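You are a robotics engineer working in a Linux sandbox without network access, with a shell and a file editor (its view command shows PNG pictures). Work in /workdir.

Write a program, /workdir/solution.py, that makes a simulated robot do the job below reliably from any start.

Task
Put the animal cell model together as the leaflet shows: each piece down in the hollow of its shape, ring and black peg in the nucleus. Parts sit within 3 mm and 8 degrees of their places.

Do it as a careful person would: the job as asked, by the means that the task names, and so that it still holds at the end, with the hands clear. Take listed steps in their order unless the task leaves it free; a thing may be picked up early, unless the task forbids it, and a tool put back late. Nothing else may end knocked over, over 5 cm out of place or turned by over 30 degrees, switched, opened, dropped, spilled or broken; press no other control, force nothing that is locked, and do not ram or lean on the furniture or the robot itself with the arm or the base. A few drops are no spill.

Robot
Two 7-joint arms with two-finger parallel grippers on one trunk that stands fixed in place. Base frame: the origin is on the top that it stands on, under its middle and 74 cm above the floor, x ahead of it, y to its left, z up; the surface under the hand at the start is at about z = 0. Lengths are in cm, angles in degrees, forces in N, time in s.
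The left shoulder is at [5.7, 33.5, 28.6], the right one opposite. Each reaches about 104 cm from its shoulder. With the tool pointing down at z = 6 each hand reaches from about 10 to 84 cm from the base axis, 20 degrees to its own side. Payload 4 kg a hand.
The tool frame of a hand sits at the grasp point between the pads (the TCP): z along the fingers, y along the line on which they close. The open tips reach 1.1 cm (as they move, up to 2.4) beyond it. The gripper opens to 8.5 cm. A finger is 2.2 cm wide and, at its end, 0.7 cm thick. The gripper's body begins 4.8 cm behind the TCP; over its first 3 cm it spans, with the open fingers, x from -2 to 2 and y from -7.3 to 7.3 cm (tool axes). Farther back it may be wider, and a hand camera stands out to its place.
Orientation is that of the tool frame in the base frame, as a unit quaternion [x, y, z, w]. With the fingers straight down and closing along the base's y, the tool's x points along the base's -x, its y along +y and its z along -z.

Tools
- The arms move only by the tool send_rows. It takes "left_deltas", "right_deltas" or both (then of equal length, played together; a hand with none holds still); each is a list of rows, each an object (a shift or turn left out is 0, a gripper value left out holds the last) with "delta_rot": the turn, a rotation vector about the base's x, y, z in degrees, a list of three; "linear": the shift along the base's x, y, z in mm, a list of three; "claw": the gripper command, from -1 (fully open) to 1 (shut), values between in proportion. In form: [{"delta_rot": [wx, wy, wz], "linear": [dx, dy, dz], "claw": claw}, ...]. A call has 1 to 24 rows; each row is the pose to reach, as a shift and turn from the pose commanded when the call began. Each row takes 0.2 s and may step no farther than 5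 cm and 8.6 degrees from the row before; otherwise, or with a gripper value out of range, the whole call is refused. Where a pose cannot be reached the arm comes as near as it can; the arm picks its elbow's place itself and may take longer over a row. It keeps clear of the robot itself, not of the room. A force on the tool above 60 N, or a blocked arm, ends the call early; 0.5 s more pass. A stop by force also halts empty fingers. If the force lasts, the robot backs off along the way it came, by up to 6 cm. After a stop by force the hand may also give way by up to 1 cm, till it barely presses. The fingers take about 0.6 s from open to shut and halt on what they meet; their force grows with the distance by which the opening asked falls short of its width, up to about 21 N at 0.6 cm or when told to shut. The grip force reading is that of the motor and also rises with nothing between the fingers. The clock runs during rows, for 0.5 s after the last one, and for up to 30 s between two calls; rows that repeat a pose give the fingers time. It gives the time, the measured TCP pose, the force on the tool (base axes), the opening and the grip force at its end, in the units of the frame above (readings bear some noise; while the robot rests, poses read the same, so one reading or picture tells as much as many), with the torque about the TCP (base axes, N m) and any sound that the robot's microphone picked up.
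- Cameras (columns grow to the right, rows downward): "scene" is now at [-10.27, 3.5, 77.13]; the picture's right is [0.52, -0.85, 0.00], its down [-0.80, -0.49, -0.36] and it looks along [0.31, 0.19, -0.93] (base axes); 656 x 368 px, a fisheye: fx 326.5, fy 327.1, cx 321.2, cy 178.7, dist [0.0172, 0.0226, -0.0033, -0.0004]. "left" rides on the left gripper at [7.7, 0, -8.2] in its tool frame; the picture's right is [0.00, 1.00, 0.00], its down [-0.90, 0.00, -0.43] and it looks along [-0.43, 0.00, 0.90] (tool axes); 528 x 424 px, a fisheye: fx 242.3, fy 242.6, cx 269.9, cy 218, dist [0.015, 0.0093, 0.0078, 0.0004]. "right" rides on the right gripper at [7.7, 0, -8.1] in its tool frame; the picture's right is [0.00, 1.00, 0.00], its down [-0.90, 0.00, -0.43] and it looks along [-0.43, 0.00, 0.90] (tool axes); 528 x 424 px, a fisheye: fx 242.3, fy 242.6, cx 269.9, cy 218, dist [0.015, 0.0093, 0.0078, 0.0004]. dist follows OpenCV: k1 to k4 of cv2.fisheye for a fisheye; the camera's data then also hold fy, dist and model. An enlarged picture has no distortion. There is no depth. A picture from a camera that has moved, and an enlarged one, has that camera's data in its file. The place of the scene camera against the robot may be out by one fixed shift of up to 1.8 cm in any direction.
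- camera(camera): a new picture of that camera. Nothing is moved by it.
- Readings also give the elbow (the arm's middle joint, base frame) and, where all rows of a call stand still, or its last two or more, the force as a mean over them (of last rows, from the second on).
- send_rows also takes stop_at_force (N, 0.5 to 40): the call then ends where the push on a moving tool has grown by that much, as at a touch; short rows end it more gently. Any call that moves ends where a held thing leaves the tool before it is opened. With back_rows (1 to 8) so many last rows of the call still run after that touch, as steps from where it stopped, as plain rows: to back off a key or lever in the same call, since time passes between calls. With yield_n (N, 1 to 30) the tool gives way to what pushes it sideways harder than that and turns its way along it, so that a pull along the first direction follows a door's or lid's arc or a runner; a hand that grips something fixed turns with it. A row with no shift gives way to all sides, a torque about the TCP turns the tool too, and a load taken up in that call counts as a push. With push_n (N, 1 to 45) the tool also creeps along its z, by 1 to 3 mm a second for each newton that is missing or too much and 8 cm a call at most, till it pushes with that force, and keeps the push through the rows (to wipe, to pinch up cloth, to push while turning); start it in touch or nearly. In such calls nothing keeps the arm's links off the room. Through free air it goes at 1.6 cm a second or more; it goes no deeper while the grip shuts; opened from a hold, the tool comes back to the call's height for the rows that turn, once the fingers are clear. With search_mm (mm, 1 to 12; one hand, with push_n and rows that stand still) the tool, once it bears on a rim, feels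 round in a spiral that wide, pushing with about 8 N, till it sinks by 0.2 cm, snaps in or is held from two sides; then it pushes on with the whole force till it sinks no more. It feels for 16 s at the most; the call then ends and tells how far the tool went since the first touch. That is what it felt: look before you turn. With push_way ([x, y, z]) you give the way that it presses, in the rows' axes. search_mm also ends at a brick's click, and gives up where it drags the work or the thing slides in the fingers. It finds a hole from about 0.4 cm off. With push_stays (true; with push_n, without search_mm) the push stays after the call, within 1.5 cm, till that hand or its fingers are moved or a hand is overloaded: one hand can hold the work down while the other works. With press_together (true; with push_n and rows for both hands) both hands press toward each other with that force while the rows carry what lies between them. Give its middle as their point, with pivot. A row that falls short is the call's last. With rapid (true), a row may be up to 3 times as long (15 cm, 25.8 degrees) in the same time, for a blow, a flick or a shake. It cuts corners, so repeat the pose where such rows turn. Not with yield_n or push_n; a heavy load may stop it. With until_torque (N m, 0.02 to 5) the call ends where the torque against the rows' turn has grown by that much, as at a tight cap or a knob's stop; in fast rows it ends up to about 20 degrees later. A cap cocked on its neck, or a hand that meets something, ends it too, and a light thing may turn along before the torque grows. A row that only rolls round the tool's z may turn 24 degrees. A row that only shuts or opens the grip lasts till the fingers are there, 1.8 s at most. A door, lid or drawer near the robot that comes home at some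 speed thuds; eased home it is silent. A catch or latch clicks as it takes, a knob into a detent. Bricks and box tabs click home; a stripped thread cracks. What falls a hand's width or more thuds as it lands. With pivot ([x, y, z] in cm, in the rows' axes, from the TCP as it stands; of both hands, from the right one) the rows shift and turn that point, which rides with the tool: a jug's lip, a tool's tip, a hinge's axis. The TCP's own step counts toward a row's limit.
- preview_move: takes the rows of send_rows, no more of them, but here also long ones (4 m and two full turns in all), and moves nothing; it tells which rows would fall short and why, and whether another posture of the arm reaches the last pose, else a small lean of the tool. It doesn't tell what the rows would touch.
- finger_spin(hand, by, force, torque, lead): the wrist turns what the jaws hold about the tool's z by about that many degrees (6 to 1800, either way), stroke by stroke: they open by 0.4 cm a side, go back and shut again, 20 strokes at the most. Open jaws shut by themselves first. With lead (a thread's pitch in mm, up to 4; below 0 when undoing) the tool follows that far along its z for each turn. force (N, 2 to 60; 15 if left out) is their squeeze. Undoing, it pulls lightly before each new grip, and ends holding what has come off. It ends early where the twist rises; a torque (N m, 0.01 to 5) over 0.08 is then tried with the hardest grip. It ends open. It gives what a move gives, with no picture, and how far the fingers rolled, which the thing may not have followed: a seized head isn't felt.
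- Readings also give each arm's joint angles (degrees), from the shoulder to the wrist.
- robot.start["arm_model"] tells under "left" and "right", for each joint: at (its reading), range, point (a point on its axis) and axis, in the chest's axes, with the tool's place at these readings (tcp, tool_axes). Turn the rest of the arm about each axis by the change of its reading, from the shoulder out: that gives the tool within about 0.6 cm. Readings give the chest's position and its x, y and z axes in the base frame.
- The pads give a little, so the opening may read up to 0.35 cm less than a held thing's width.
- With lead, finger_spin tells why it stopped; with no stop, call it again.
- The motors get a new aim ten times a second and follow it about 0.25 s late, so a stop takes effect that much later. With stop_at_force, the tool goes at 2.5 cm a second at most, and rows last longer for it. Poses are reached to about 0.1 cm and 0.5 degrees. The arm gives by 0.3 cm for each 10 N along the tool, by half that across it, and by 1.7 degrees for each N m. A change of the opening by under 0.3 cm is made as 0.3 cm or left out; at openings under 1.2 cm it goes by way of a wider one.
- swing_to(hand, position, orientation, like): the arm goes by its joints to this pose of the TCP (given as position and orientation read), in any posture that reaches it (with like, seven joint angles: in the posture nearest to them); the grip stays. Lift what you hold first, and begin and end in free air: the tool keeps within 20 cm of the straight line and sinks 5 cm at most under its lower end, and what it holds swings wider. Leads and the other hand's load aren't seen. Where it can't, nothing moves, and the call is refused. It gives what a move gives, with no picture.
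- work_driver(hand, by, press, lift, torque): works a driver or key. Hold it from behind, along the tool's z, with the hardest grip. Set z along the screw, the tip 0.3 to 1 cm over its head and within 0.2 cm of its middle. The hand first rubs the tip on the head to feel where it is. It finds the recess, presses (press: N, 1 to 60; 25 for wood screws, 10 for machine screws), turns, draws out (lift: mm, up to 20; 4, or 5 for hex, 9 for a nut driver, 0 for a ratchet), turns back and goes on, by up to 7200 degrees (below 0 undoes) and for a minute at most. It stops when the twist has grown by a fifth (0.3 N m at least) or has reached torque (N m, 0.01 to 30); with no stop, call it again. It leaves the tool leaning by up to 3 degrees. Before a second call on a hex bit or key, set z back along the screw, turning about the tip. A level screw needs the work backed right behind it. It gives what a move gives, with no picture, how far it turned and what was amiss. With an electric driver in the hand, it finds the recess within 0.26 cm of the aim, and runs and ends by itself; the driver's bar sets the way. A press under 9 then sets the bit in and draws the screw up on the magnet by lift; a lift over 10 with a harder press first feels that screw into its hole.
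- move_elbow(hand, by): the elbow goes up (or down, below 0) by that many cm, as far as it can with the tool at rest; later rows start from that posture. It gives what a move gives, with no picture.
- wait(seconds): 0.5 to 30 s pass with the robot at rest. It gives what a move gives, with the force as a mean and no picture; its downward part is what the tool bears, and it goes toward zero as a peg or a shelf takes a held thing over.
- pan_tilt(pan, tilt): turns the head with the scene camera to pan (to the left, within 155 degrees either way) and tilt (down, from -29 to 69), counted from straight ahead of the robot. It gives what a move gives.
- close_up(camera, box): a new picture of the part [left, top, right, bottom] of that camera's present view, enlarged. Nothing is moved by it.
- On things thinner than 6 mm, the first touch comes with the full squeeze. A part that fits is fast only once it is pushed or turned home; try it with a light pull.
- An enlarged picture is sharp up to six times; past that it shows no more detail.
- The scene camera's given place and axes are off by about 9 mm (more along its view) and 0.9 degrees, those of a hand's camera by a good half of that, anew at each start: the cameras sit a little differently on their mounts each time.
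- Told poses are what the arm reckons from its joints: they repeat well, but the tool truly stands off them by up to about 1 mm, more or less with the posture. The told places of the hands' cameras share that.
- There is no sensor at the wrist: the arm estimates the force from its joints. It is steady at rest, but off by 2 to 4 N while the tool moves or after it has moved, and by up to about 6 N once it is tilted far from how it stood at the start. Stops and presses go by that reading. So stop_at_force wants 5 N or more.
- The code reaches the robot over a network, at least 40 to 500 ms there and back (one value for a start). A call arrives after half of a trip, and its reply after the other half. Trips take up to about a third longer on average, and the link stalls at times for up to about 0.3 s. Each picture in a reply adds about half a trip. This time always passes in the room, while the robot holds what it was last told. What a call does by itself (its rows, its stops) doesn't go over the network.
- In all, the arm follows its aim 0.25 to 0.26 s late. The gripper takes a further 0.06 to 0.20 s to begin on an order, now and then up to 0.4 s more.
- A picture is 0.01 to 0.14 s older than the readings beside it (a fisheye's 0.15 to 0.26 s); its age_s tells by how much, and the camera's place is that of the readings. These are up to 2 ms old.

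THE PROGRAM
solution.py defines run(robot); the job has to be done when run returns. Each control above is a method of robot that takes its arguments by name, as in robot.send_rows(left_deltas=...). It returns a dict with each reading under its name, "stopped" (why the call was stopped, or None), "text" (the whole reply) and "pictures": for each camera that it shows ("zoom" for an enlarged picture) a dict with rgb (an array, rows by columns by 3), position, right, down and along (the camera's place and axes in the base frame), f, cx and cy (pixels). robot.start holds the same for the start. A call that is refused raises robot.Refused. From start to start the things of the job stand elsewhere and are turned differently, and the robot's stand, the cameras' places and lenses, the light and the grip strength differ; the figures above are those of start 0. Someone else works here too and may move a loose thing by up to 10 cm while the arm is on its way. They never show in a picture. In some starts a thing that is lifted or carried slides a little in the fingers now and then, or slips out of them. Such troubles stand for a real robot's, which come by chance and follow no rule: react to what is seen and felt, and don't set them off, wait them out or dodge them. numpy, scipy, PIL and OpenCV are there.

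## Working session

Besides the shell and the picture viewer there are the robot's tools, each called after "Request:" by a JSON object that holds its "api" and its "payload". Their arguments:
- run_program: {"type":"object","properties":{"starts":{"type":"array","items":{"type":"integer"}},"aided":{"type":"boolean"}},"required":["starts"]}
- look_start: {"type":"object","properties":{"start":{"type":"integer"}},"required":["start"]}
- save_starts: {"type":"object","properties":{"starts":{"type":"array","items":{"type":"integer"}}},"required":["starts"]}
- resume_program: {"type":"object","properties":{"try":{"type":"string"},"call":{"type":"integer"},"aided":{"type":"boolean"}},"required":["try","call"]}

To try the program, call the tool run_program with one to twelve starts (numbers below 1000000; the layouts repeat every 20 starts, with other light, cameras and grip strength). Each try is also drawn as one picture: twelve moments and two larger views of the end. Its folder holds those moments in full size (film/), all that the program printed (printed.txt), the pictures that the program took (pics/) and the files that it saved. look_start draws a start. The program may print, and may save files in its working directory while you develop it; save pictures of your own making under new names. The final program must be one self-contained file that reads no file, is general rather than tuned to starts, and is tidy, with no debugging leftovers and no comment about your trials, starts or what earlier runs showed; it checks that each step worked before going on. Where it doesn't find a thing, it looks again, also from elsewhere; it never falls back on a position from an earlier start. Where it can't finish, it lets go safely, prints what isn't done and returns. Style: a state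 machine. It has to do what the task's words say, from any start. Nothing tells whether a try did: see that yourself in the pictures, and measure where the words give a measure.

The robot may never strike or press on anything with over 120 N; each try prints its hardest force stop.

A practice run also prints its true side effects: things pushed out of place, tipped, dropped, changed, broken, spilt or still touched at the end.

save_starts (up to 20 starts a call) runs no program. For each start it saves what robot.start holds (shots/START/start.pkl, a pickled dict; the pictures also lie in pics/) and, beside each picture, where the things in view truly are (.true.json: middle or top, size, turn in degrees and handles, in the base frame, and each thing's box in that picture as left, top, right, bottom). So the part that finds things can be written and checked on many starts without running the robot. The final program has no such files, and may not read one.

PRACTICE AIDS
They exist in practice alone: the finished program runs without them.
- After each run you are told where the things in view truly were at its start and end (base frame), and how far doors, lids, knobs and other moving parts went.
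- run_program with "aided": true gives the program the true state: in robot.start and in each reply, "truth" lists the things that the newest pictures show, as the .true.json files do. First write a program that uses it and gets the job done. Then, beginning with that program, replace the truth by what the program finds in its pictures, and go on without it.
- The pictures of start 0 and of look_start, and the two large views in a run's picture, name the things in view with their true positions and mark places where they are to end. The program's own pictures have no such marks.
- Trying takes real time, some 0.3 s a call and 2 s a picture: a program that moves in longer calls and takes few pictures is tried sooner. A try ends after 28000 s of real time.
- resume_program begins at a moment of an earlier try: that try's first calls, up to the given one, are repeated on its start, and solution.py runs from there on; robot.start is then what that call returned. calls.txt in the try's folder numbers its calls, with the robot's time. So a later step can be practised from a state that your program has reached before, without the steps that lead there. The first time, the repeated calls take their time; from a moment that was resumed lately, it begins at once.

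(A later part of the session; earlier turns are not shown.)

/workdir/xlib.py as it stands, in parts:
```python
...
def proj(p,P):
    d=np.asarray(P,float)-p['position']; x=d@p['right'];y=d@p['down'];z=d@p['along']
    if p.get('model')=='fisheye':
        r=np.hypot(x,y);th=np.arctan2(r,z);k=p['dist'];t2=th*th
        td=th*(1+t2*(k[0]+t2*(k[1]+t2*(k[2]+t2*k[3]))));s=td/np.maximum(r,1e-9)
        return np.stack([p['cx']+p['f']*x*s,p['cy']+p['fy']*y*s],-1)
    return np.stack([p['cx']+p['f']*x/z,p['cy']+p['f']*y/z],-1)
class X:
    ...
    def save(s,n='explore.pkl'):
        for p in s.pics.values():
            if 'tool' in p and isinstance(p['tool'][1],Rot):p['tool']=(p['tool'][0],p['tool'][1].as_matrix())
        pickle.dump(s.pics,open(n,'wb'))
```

```bash
cd /workdir; head -40 runs/004_start1/printed.txt; cat > mont.py <<'E'
import numpy as np,cv2
from PIL import Image
def mont(ims,cols,fn,size=None,labels=None):
    out=[]
    for i,im in enumerate(ims):
        im=np.ascontiguousarray(im)
        if im.ndim==2: im=np.dstack([im]*3)
        if size: im=cv2.resize(im,size,interpolation=cv2.INTER_AREA)
        else: im=im.copy()
        if labels: cv2.putText(im,str(labels[i]),(3,14),0,.45,(255,255,0),1)
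        out.append(im)
    while len(out)%cols: out.append(out[0]*0)
    Image.fromarray(np.vstack([np.hstack(out[i:i+cols]) for i in range(0,len(out),cols)])).save(fn)
E
python3 -c "
import pickle
from mont import *
P=pickle.load(open('runs/004_start1/explore.pkl','rb'))
mont([P[f'leaf{i}']['rgb'] for i in (1,2,3,4)],2,'v/leaf.png')
mont([P[f'tile_left_7_{i}']['rgb'] for i in range(6)],3,'v/tiles.png',(440,440))
ks=[k for k in P if k[0]=='p']
mont([P[k]['rgb'] for k in ks[:24]],6,'v/p1.png',(250,250),ks[:24])
mont([P[k]['rgb'] for k in ks[24:]],6,'v/p2.png',(250,250),ks[24:])
print(P[ks[0]]['keys'])
"
```

```text
move left [35 40 25] err [ 0.02 -0.05  0.01] [0. 0. 0.] [-80.1, 14.8, -78.4, 113.5, 16.1, 64.2, 175.1]
move right [ 35 -35  25] err [-0.02  0.04  0.01] [0. 0. 0.] [-66.2, 7.8, -67.6, 114.7, 8.1, 62.6, 175.0]
move left [32.2  7.5 22.6] err [-0.05  0.05 -0.02] [0.03 0.04 0.11] [-1.7, 40.9, -59.4, 90.2, 13.7, 82.7, 121.0]
move left [27.4  9.8 20.8] err [ 0.05 -0.01  0.05] [ 0.13 -0.01  0.04] [-5.1, 33.6, -79.0, 111.5, 33.8, 71.2, 152.6]
move left [28.7  4.  16.6] err [-0.02  0.   -0.01] [-0.26  0.24  0.05] [25.7, 51.8, -66.3, 92.9, 44.4, 94.3, 168.0]
move left [30.   9.  18.9] err [-0.23 -0.51 -0.32] [ 2.   -1.    4.13] [10.0, 77.8, -117.9, 112.9, 65.6, 117.5, 175.4]
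move left [30.4  4.5 22.6] err [-0.02  0.01  0.01] [ 0.11  0.07 -0.07] [16.3, 57.3, -80.8, 82.1, 41.5, 107.6, 143.6]
move left [25.8  7.5 17.7] err [0.03 0.02 0.05] [ 0.23 -0.27  0.11] [-1.8, 33.4, -77.2, 117.8, 37.9, 60.4, 85.7]
move left [29.3  8.1 18. ] err [-0.02 -0.02 -0.05] [-0.05 -0.35 -0.11] [-16.3, 35.3, -72.6, 115.1, 23.2, 52.9, 69.0]
move left [32.2  7.5 14.6] err [0.02 0.01 0.04] [0.14 0.38 0.09] [-5.4, 58.4, -73.5, 95.8, 32.5, 78.7, 105.5]
move left [35 40 25] err [-0.03  0.02 -0.05] [-0.23  0.   -0.11] [-73.8, 47.5, -107.9, 113.6, 44.5, 86.3, 134.8]
move right [32.2  7.5 22.6] err [ 0.09 -0.01  0.  ] [-0.11 -0.21  0.03] [21.9, 49.8, -52.8, 68.1, 14.5, 88.3, 111.8]
move right [27.4  5.2 20.8] err [-0.05  0.06  0.05] [ 0.07  0.1  -0.05] [24.3, 42.3, -64.7, 89.5, 36.1, 78.2, 146.0]
move right [28.7 11.  16.6] err [-0.05  0.01 -0.07] [-0.31 -0.02 -0.08] [47.3, 61.6, -57.4, 59.2, 46.7, 106.4, 175.3]
move right [30.   6.  18.9] err [-0.73  2.22 -1.06] [ -8.87  -3.17 -18.36] [33.6, 74.9, -100.5, 78.8, 73.9, 117.4, 175.3]
move right [30.4 10.5 22.6] err [ 0.05 -0.04 -0.04] [-0.2  -0.34  0.43] [40.8, 64.6, -72.7, 48.0, 48.1, 117.9, 150.6]
move right [25.8  7.5 17.7] err [-0.03  0.04  0.  ] [ 0.46 -0.16 -0.23] [27.0, 41.1, -61.1, 95.8, 38.4, 66.4, 81.8]
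move right [29.3  6.9 18. ] err [0.03 0.02 0.03] [-0.29  0.04  0.18] [14.1, 40.5, -58.1, 96.5, 22.9, 56.3, 59.4]
move right [32.2  7.5 14.6] err [-0.02 -0.02  0.  ] [ 0.11  0.27 -0.03] [17.2, 61.7, -65.5, 74.6, 29.5, 81.9, 103.4]
move right [ 35 -35  25] err [ 0.02  0.1  -0.09] [ 0.    0.   -0.23] [-68.8, 39.2, -103.1, 114.7, 38.9, 78.8, 133.0]
move left [39.5 45.9 13.1] err [-0.02  0.05  0.07] [ 0.34 -0.09 -0.08] [-53.3, 64.8, -78.6, 94.0, 50.7, 99.1, 144.9]
move left [30.4 45.9 12.3] err [0.19 0.03 0.13] [-0.34  0.5  -0.06] [-102.0, 38.0, -86.8, 144.8, 71.1, 32.2, 140.0]
move left [35.  51.4 12.3] err [-2.01 -2.48 -0.  ] [-0.2  -0.3  33.92] [-77.7, 105.2, -138.6, 127.9, 72.1, 117.4, 175.3]
move left [33.  48.9 20. ] err [-0.02 -0.04 -0.14] [-0.34  0.    0.  ] [-80.0, 66.9, -113.8, 117.5, 58.1, 98.3, 135.2]
move left [51.3 49.2 13.2] err [-0.04  0.04  0.02] [0.14 0.15 0.09] [-41.0, 69.9, -73.0, 64.0, 56.1, 108.7, 160.3]
move left [42.2 49.2 12.4] err [ 0.01 -0.04 -0.02] [ 0.17  0.05 -0.32] [-83.1, 60.5, -91.3, 127.2, 79.8, 59.5, 133.6]
move left [46.8 54.7 12.4] err [-2.64 -3.18 -0.05] [-1.300e-01 -3.000e-02  4.614e+01] [-74.2, 98.2, -124.3, 113.9, 85.2, 105.1, 175.4]
move left [44.2 51.5 20. ] err [-0.02 -0.01  0.07] [ 0.11  0.   -0.11] [-67.8, 69.1, -105.8, 98.5, 66.6, 101.5, 144.1]
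move right [ 37.4 -25.7  13.2] err [ 0.04 -0.05  0.07] [ 0.22 -0.09 -0.05] [-30.1, 57.4, -72.1, 100.5, 37.0, 83.5, 126.1]
move right [ 28.3 -25.7  12.4] err [ 1.42 -0.06  0.21] [-0.28  7.1   0.3 ] [-41.3, 28.9, -85.5, 145.1, 64.3, 42.0, 85.8]
move right [ 32.9 -31.2  12.4] err [-2.94  5.23  0.29] [ -5.36   5.48 -76.03] [-43.8, 29.5, -86.6, 145.0, 64.4, 41.7, 90.9]
move right [ 30. -26.  20.] err [ 0.05 -0.02 -0.04] [0.34 0.   0.  ] [-52.8, 36.8, -101.2, 126.6, 39.5, 67.1, 111.4]
move right [ 46.9 -33.4  13.2] err [-0.01  0.    0.01] [-0.03  0.04 -0.11] [-32.5, 64.2, -71.6, 81.3, 44.4, 96.9, 139.4]
move right [ 37.8 -33.4  12.4] err [-0.03 -0.02 -0.  ] [-0.06 -0.08  0.34] [-58.9, 38.3, -83.5, 142.1, 81.8, 43.6, 95.2]
move right [ 42.4 -38.9  12.4] err [-1.03  1.25  0.09] [ -0.34  -0.21 -17.09] [-52.8, 104.6, -136.4, 122.5, 78.9, 117.5, 175.3]
move right [ 41.4 -37.6  20. ] err [ 0.02  0.06 -0.04] [ 0.   -0.34  0.  ] [-54.5, 67.1, -109.8, 110.6, 61.6, 98.8, 117.6]
move left [46.7 38.6 13.2] err [-0.04  0.   -0.08] [-0.09  0.15  0.14] [-39.0, 69.3, -79.5, 81.0, 51.5, 103.4, 140.2]
move left [37.6 38.6 12.4] err [ 0.06 -0.04  0.05] [0.3  0.05 0.28] [-69.9, 55.5, -97.0, 141.1, 82.6, 62.2, 103.2]
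move left [42.2 44.1 12.4] err [-1.44 -1.68  0.04] [-0.09  0.3  25.36] [-60.5, 104.9, -136.3, 121.7, 79.3, 117.4, 175.3]
move left [40.8 42.4 20. ] err [ 0.01 -0.01 -0.02] [ 0.34  0.11 -0.34] [-62.2, 66.0, -108.3, 109.8, 61.2, 97.8, 126.9]
['stopped', 'text', '6.48 times; it has an f, cx and cy of its own', 'truth', 'pictures']
```

View /workdir/v/leaf.png

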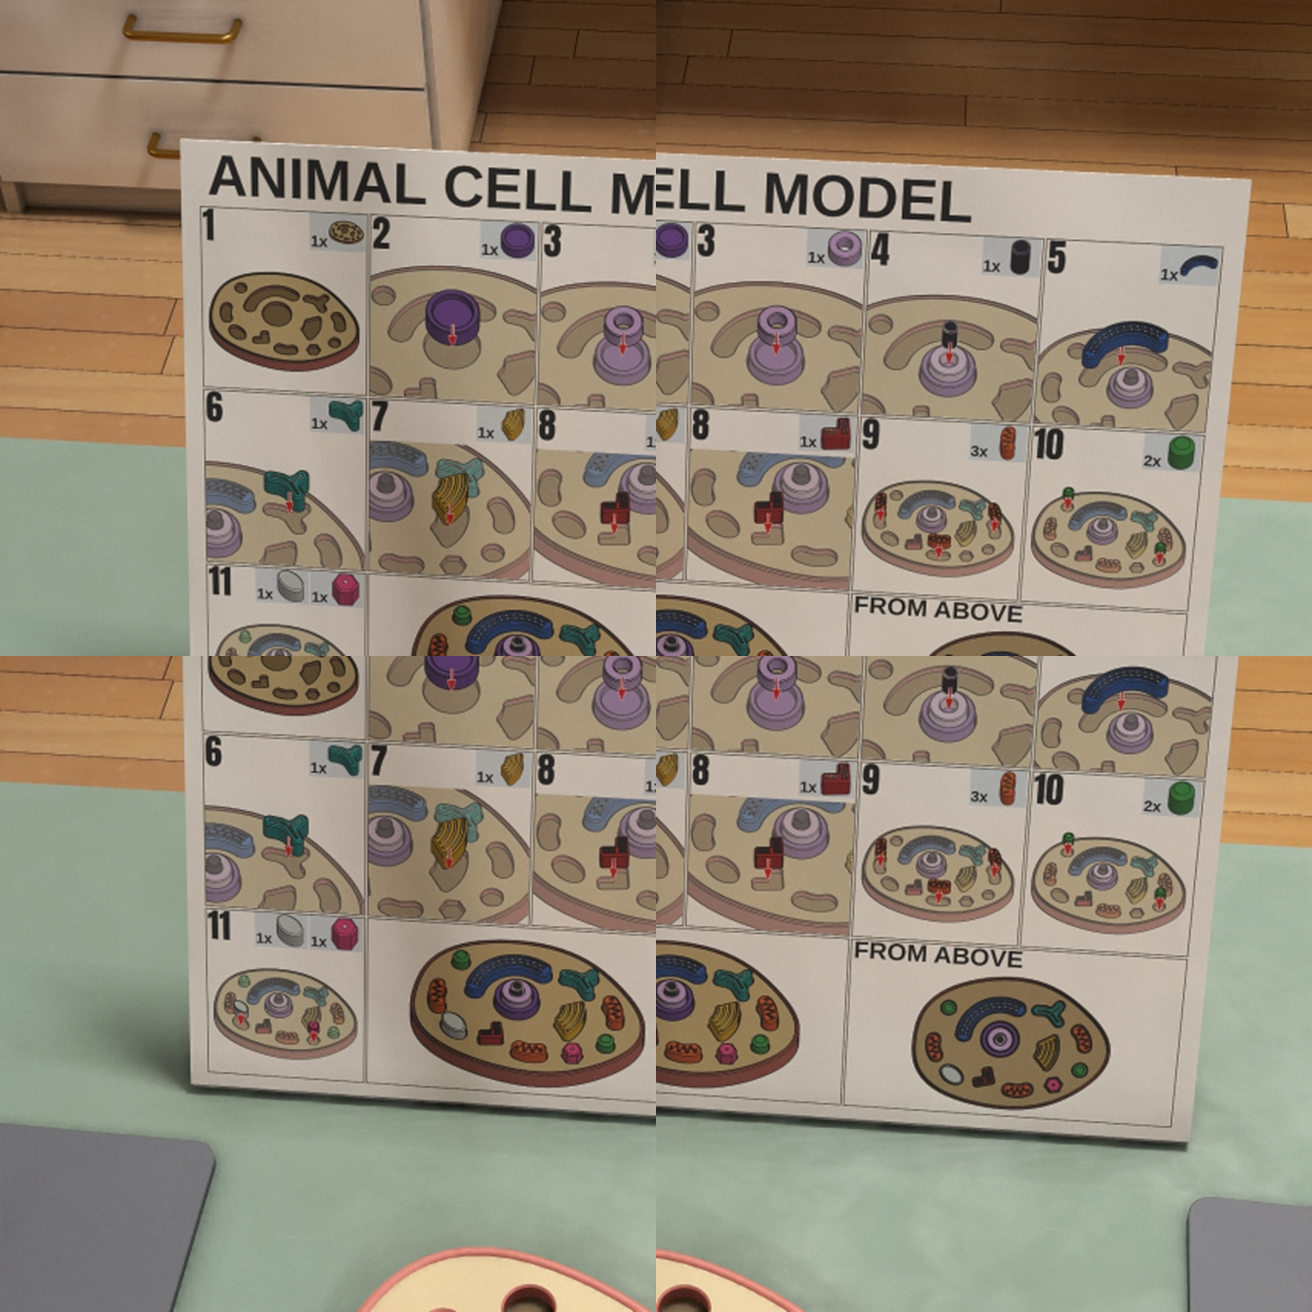

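View /workdir/v/tiles.png

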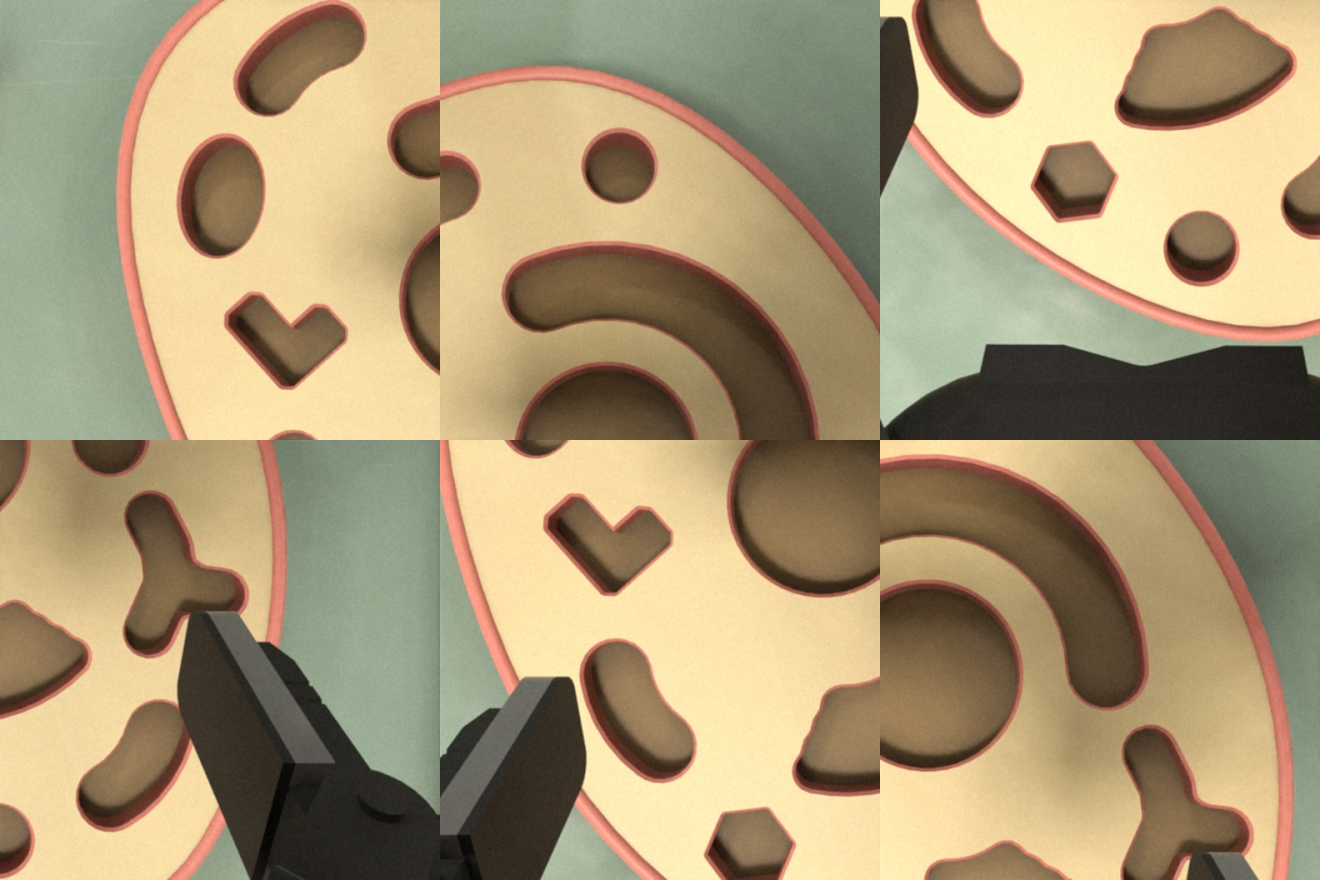

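View /workdir/v/p1.png

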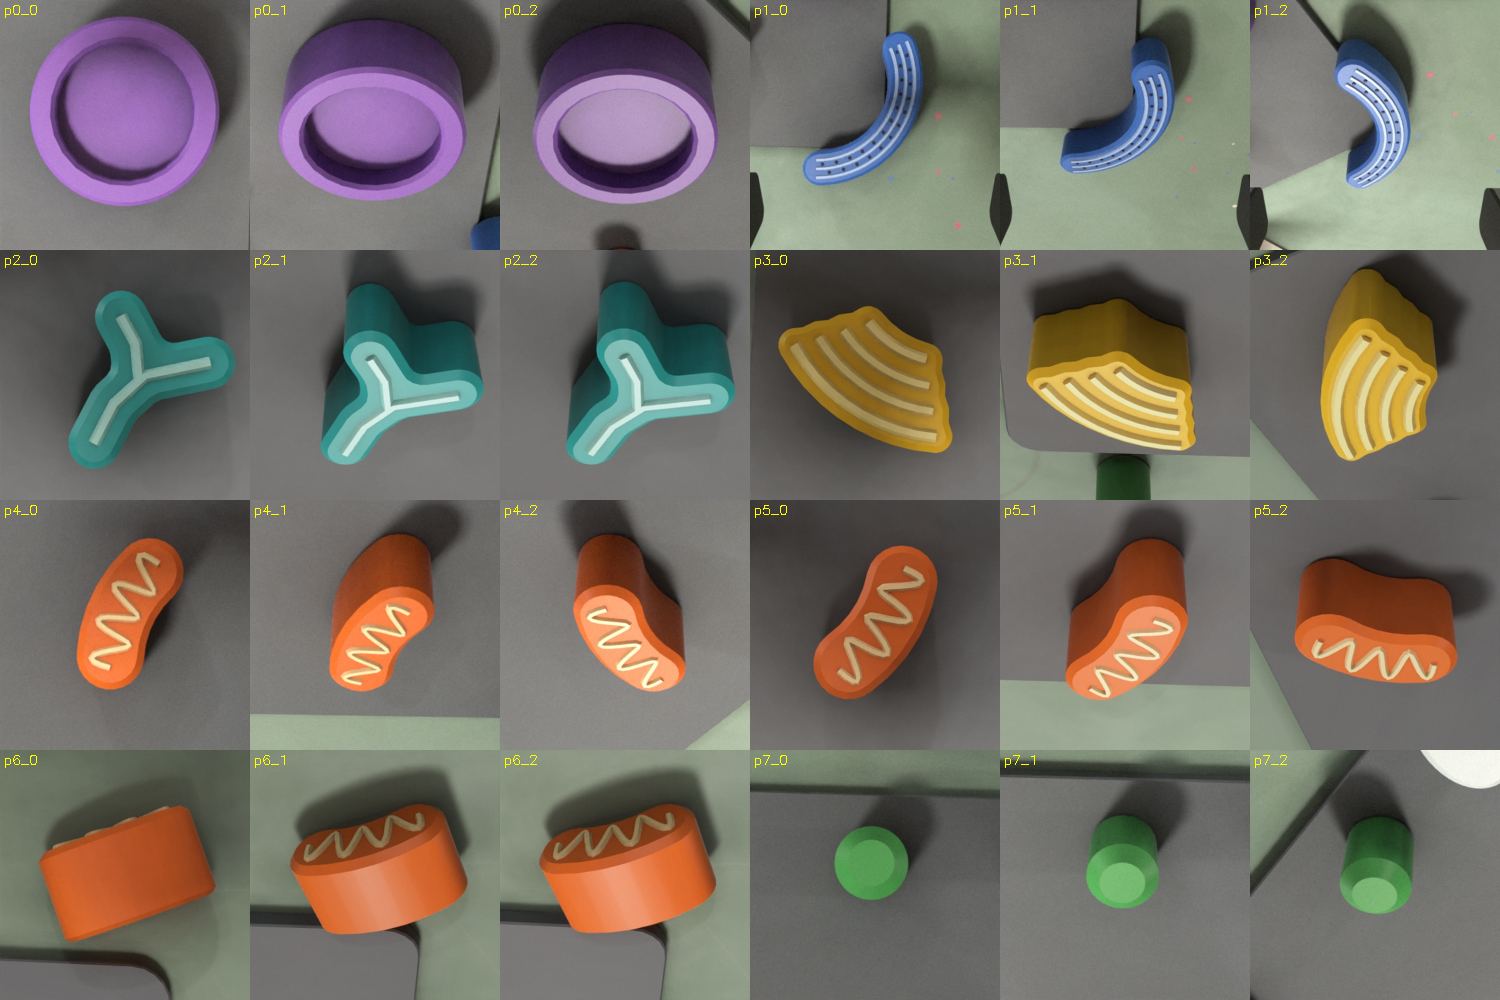

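View /workdir/v/p2.png

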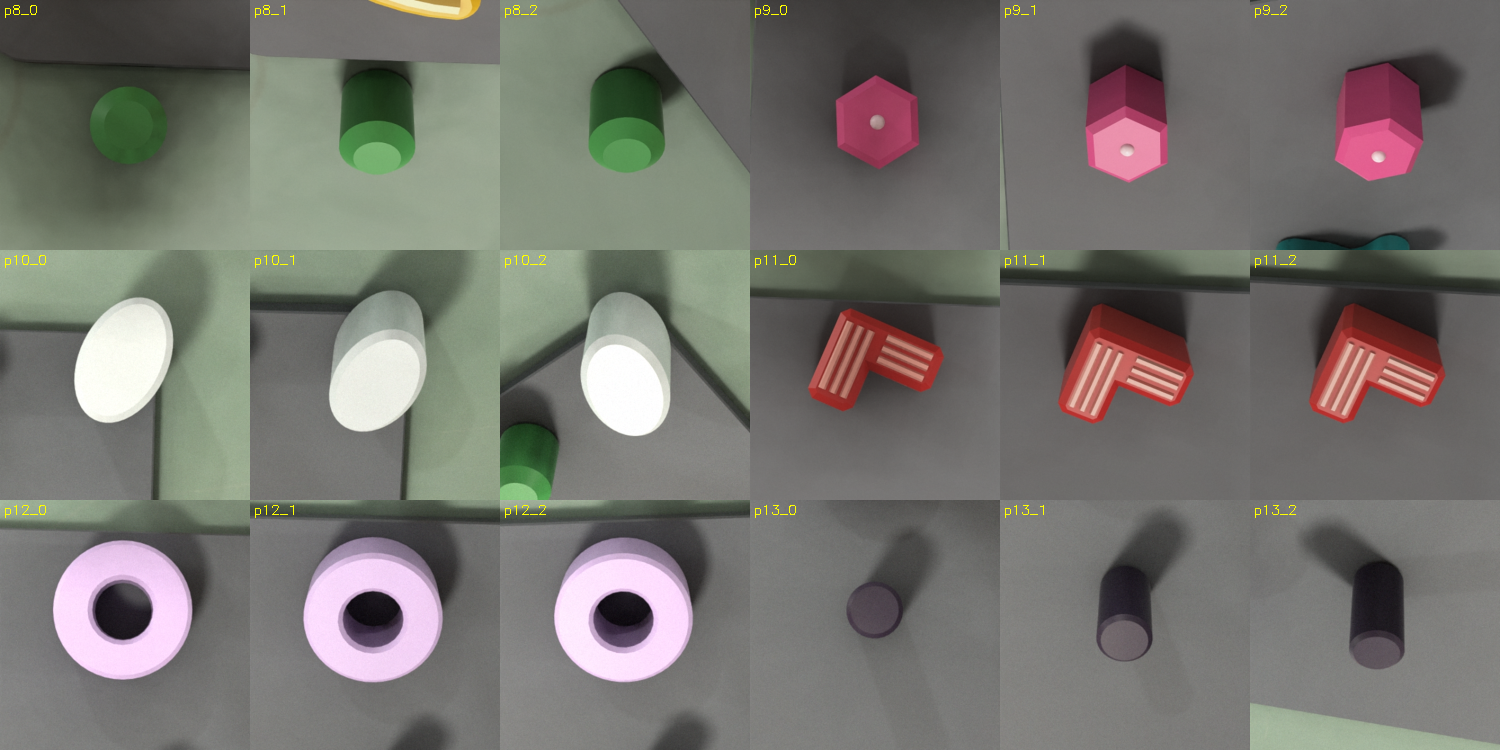

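```bash
cd /workdir; cat > geo1.py <<'E'
import io,contextlib
with contextlib.redirect_stdout(io.StringIO()): from cal0 import *
x,obs=pickle.load(open('cal0.pkl','rb'))
X_={'left':x[:6],'right':x[6:12]};Z={'left':x[12],'right':x[13]}
C={k:corr(p,X_[p['hand']]) for k,p in P.items() if 'hand' in p}
# per-picture 2D alignment to common layout
keys=sorted({o[0] for o in obs});W={}
for o in obs: o.append((back(C[o[0]],o[1],Z[P[o[0]]['hand']])[:,:2]-B)@Ry)
def r2(y):
    L=y[:24].reshape(12,2);t=y[24:].reshape(-1,3);r=[]
    for o,m in zip(obs,ms):
        a=t[keys.index(o[0])];r.append(m+a[:2]+a[2]*np.array([-m[1],m[0]])-L[o[4]])
    return np.r_[np.ravel(r),t[:,:2].ravel()*.01,t[:,2]*.3]
ms=[centroid(o[5])[0] for o in obs]
s=least_squares(r2,np.r_[np.ravel(ids[:12]),np.zeros(3*len(keys))]);print(s.fun.std())
L=s.x[:24].reshape(12,2);t=s.x[24:].reshape(-1,3);print(L.round(3))
def resample(c,n):
    c=np.vstack([c,c[:1]]);s=np.r_[0,np.cumsum(np.linalg.norm(np.diff(c,axis=0),axis=1))];u=np.linspace(0,s[-1],n,endpoint=False)
    return np.c_[np.interp(u,s,c[:,0]),np.interp(u,s,c[:,1])]
def normals(c):
    t=np.roll(c,-1,0)-np.roll(c,1,0);t/=np.linalg.norm(t,axis=1)[:,None];return np.c_[t[:,1],-t[:,0]]
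def ccw(c):
    x,y=c.T;return c if (x*np.roll(y,-1)-np.roll(x,-1)*y).sum()>0 else c[::-1]
from scipy.spatial import cKDTree
H={}
for i in range(12):
    cs=[]
    for o,m in zip(obs,ms):
        if o[4]==i and o[0][:4]=='tile':
            a=t[keys.index(o[0])];w=o[5]-m;cs.append(ccw(w+a[2]*np.c_[-w[:,1],w[:,0]]+L[i]))
    c=resample(max(cs,key=len),300);c=ni.gaussian_filter1d(c,1,axis=0,mode='wrap');n=normals(c);D=[]
    for q in cs:
        q=resample(q,3000);j=cKDTree(q).query(c)[1];D.append(((q[j]-c)*n).sum(1))
    H[i]=c+n*np.median(D,0)[:,None]
    r=cv2.minAreaRect(H[i].astype(np.float32));print(i,len(cs),np.round(r[0],2),np.round(r[1],3),round(r[2],1),np.std(D,0).mean().round(4))
pickle.dump((H,C,Z),open('geo1.pkl','wb'))
S=40;im=np.full((24*S,32*S,3),255,np.uint8)
for i,c in H.items():
    cv2.polylines(im,[((c*[1,-1]+[16,12])*S*16).astype(np.int32)],True,(200,0,0),1,cv2.LINE_AA,4);cv2.putText(im,str(i),tuple(((L[i]*[1,-1]+[16,12])*S).astype(int)),0,.6,(0,0,0))
k='body_left_0';gx,gy=np.meshgrid(np.arange(32*S)/S-16,12-np.arange(24*S)/S)
G=np.dstack([np.dstack([gx,gy])@Ry.T+B,gx*0+Z['left']]);uv=proj(C[k],G).astype(np.float32)
o=cv2.remap(P[k]['rgb'],uv[...,0],uv[...,1],cv2.INTER_CUBIC)
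Image.fromarray((o*.5+im*.5).astype(np.uint8)).save('v/a.png')
E
python3 geo1.py
```

```text
0.003468733851050846
[[ 10.735  -3.558]
 [  6.943  -6.286]
 [ 10.629   1.623]
 [  5.629  -0.993]
 [  1.533  -7.565]
 [  5.666   5.426]
 [ -3.595  -5.975]
 [ -1.713   0.57 ]
 [ -8.69   -5.781]
 [ -4.005   4.478]
 [-11.663  -1.483]
 [ -9.85    5.128]]
0 3 [10.74 -3.56] [2.487 2.488] 9.8 0.0012
1 3 [ 6.94 -6.29] [2.886 2.561] 10.3 0.0009
2 2 [10.65  1.64] [2.52  4.895] 25.1 0.0031
3 3 [ 5.52 -0.97] [6.16  3.634] 79.8 0.0013
4 5 [ 1.54 -7.59] [4.91  2.532] 5.3 0.0022
5 3 [5.19 5.29] [5.088 4.428] 0.2 0.0024
6 10 [-3.89 -5.8 ] [3.392 2.992] 15.3 0.0037Traceback (most recent call last):
  File "/workdir/geo1.py", line 31, in <module>
    c=resample(max(cs,key=len),300);c=ni.gaussian_filter1d(c,1,axis=0,mode='wrap');n=normals(c);D=[]
               ~~~^^^^^^^^^^^^
ValueError: max() iterable argument is empty
```

View /workdir/v/a.png

```text
The path /workdir/v/a.png does not exist. Please provide a valid path.
```

```bash
cd /workdir; sed -i "s/if o\[4\]==i and o\[0\]\[:4\]=='tile':/if o[4]==i and (o[0][:4]=='tile' or i in (7,9)):/" geo1.py; python3 geo1.py | tail -12
```

```text
 [-11.663  -1.483]
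 [ -9.85    5.128]]
0 3 [10.74 -3.56] [2.487 2.488] 9.8 0.0012
1 3 [ 6.94 -6.29] [2.886 2.561] 10.3 0.0009
2 2 [10.65  1.64] [2.52  4.895] 25.1 0.0031
3 3 [ 5.52 -0.97] [6.16  3.634] 79.8 0.0013
4 5 [ 1.54 -7.59] [4.91  2.532] 5.3 0.0022
5 3 [5.19 5.29] [5.088 4.428] 0.2 0.0024
6 10 [-3.89 -5.8 ] [3.392 2.992] 15.3 0.0037
7 8 [-1.71  0.57] [5.975 5.979] 70.9 0.0057
8 3 [-8.69 -5.78] [2.885 4.132] 52.1 0.0029
9 8 [-3.94  4.37] [11.749  4.962] 30.4 0.0056Traceback (most recent call last):
  File "/workdir/geo1.py", line 31, in <module>
    c=resample(max(cs,key=len),300);c=ni.gaussian_filter1d(c,1,axis=0,mode='wrap');n=normals(c);D=[]
               ~~~^^^^^^^^^^^^
ValueError: max() iterable argument is empty
```

View /workdir/v/a.png

```text
The path /workdir/v/a.png does not exist. Please provide a valid path.
```

```bash
cd /workdir; sed -i "s/or i in (7,9))/or i in (7,9,10))/" geo1.py; python3 geo1.py | tail -3
```

```text
9 8 [-3.94  4.37] [11.749  4.962] 30.4 0.0056
10 11 [-11.69  -1.49] [2.535 4.9  ] 10.4 0.0042
11 3 [-9.85  5.13] [2.472 2.483] 30.5 0.0019
```

View /workdir/v/a.png

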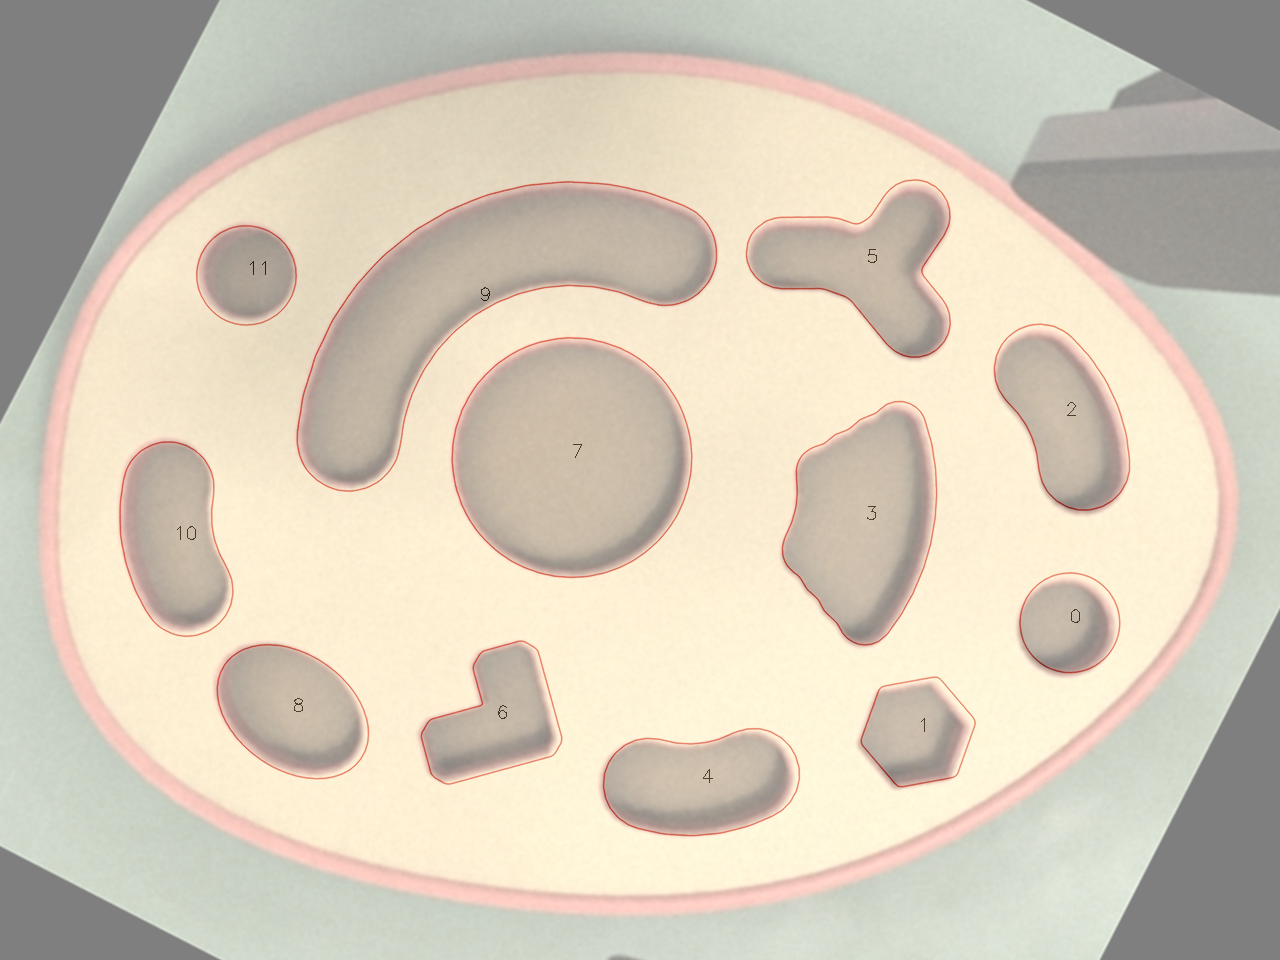

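```bash
cd /workdir; cat > geo2.py <<'E'
import pickle,numpy as np,cv2
from scipy.optimize import least_squares
from scipy.spatial import cKDTree
from scipy import ndimage as ni
H,C,Z=pickle.load(open('geo1.pkl','rb'))
def R2(a): return np.array([[np.cos(a),-np.sin(a)],[np.sin(a),np.cos(a)]])
def sd_band(p,R,ha,w):
    a=np.clip(np.arctan2(p[:,0],p[:,1]+R),-ha,ha);return np.hypot(p[:,0]-R*np.sin(a),p[:,1]+R-R*np.cos(a))-w
for i,a0,g in((2,-65,[3,.4,1.2]),(4,185,[3,.4,1.2]),(10,100,[3,.4,1.2]),(9,30,[5.5,1,1.3])):
    c=H[i];s=least_squares(lambda x:sd_band((c-x[:2])@R2(x[2]),*x[3:]),np.r_[c.mean(0),np.radians(a0),g]);x=s.x
    print('band',i,x[:2].round(3),np.degrees(x[2]).round(2),x[3].round(3),np.degrees(x[4]).round(2),x[5].round(3),s.fun.std().round(4),abs(s.fun).max().round(3))
for i in (0,11,7):
    c=H[i];s=least_squares(lambda x:np.linalg.norm(c-x[:2],axis=1)-x[2],np.r_[c.mean(0),1]);print('circ',i,s.x.round(3))
e=cv2.fitEllipse(H[8].astype(np.float32));print('ell',e)
def inset(c,d):
    S=200;o=c.min(0)-.5;m=np.zeros(tuple(((c.max(0)-o+.5)*S).astype(int)[::-1]),np.uint8);cv2.fillPoly(m,[((c-o)*S*16).astype(np.int32)],1,8,4)
    m=(ni.distance_transform_edt(m)>d*S+.5).astype(np.uint8);k=cv2.findContours(m,0,1)[0][0][:,0]/S+o
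    return ni.gaussian_filter1d(k,3,axis=0,mode='wrap')
for i,a in((1,10),(6,15),(5,0),(3,-100)):
    c=inset(H[i],.19)@R2(np.radians(a));m=(c.max(0)+c.min(0))/2;c=c-m
    q=cv2.approxPolyDP(c.astype(np.float32),.02,True)[:,0]
    print(i,(R2(np.radians(a))@m).round(3),np.ptp(c,axis=0).round(3),len(q),q.round(2).astype(float).round(2).tolist())
E
python3 geo2.py
python3 - <<'E'
import pickle
from mont import *
P=pickle.load(open('/workdir/runs/004_start1/explore.pkl','rb'))
ks=['p0_1','p6_0','p12_1','p11_0','p13_1','p9_2']
mont([P[k]['rgb'] for k in ks],3,'/workdir/v/a.png',None,ks)
E
```

```text
band 2 [10.762  1.686] -64.91 3.596 21.28 1.139 0.0037 0.008
band 4 [ 1.547 -7.713] 185.34 3.592 21.32 1.145 0.0038 0.009
band 10 [-11.809  -1.51 ] 100.35 3.554 21.51 1.143 0.0038 0.01
band 9 [-4.543  5.398] 30.38 5.592 54.9 1.294 0.0057 0.016
circ 0 [10.735 -3.558  1.245]
circ 11 [-9.85   5.128  1.24 ]
circ 7 [-1.712  0.569  2.991]
ell ((-8.690128326416016, -5.780816555023193), (2.8856282234191895, 4.137247085571289), 55.300514221191406)
1 [ 6.943 -6.287] [2.491 2.183] 8 [[-0.61, -1.09], [-1.24, -0.02], [-1.17, 0.15], [-0.63, 1.08], [0.61, 1.09], [1.24, 0.01], [0.87, -0.68], [0.62, -1.08]]
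6 [-3.889 -5.803] [3.01  2.621] 18 [[-1.48, -1.13], [-1.5, -1.01], [-1.49, -0.19], [-1.28, -0.01], [-0.05, 0.0], [0.1, 0.06], [0.19, 0.23], [0.19, 1.09], [0.37, 1.28], [0.46, 1.31], [1.26, 1.31], [1.47, 1.13], [1.5, -1.05], [1.48, -1.11], [1.32, -1.27], [1.23, -1.3], [-1.25, -1.31], [-1.32, -1.29]]
5 [5.195 5.296] [4.709 4.045] 45 [[2.25, -1.69], [2.08, -1.88], [1.93, -1.97], [1.71, -2.02], [1.43, -1.98], [1.26, -1.89], [1.12, -1.77], [0.22, -0.69], [0.01, -0.53], [-0.59, -0.32], [-1.65, -0.31], [-1.83, -0.28], [-2.05, -0.19], [-2.26, 0.04], [-2.34, 0.23], [-2.35, 0.37], [-2.33, 0.53], [-2.26, 0.75], [-2.16, 0.87], [-1.98, 1.0], [-1.79, 1.07], [-1.61, 1.09], [-0.54, 1.1], [-0.25, 1.05], [0.12, 0.93], [0.32, 0.94], [0.46, 1.0], [0.7, 1.19], [1.08, 1.73], [1.31, 1.94], [1.46, 2.0], [1.71, 2.02], [1.88, 1.98], [2.02, 1.92], [2.18, 1.78], [2.3, 1.59], [2.34, 1.42], [2.33, 1.18], [2.23, 0.93], [1.7, 0.14], [1.65, -0.08], [1.72, -0.27], [2.21, -0.9], [2.32, -1.12], [2.35, -1.4]]
3 [ 5.519 -0.975] [5.772 3.251] 37 [[2.89, 0.54], [2.87, 0.39], [2.79, 0.23], [2.5, -0.03], [2.28, -0.37], [2.02, -0.58], [1.82, -0.89], [1.55, -1.13], [1.34, -1.46], [1.22, -1.56], [0.95, -1.62], [0.37, -1.5], [-0.08, -1.47], [-0.41, -1.5], [-0.98, -1.62], [-1.18, -1.58], [-1.35, -1.46], [-1.55, -1.14], [-1.83, -0.88], [-2.02, -0.58], [-2.31, -0.32], [-2.53, 0.01], [-2.79, 0.26], [-2.86, 0.38], [-2.89, 0.56], [-2.83, 0.76], [-2.74, 0.89], [-2.07, 1.24], [-1.57, 1.41], [-0.91, 1.56], [-0.03, 1.63], [0.35, 1.62], [0.93, 1.55], [1.53, 1.41], [2.07, 1.23], [2.65, 0.94], [2.82, 0.76]]
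```

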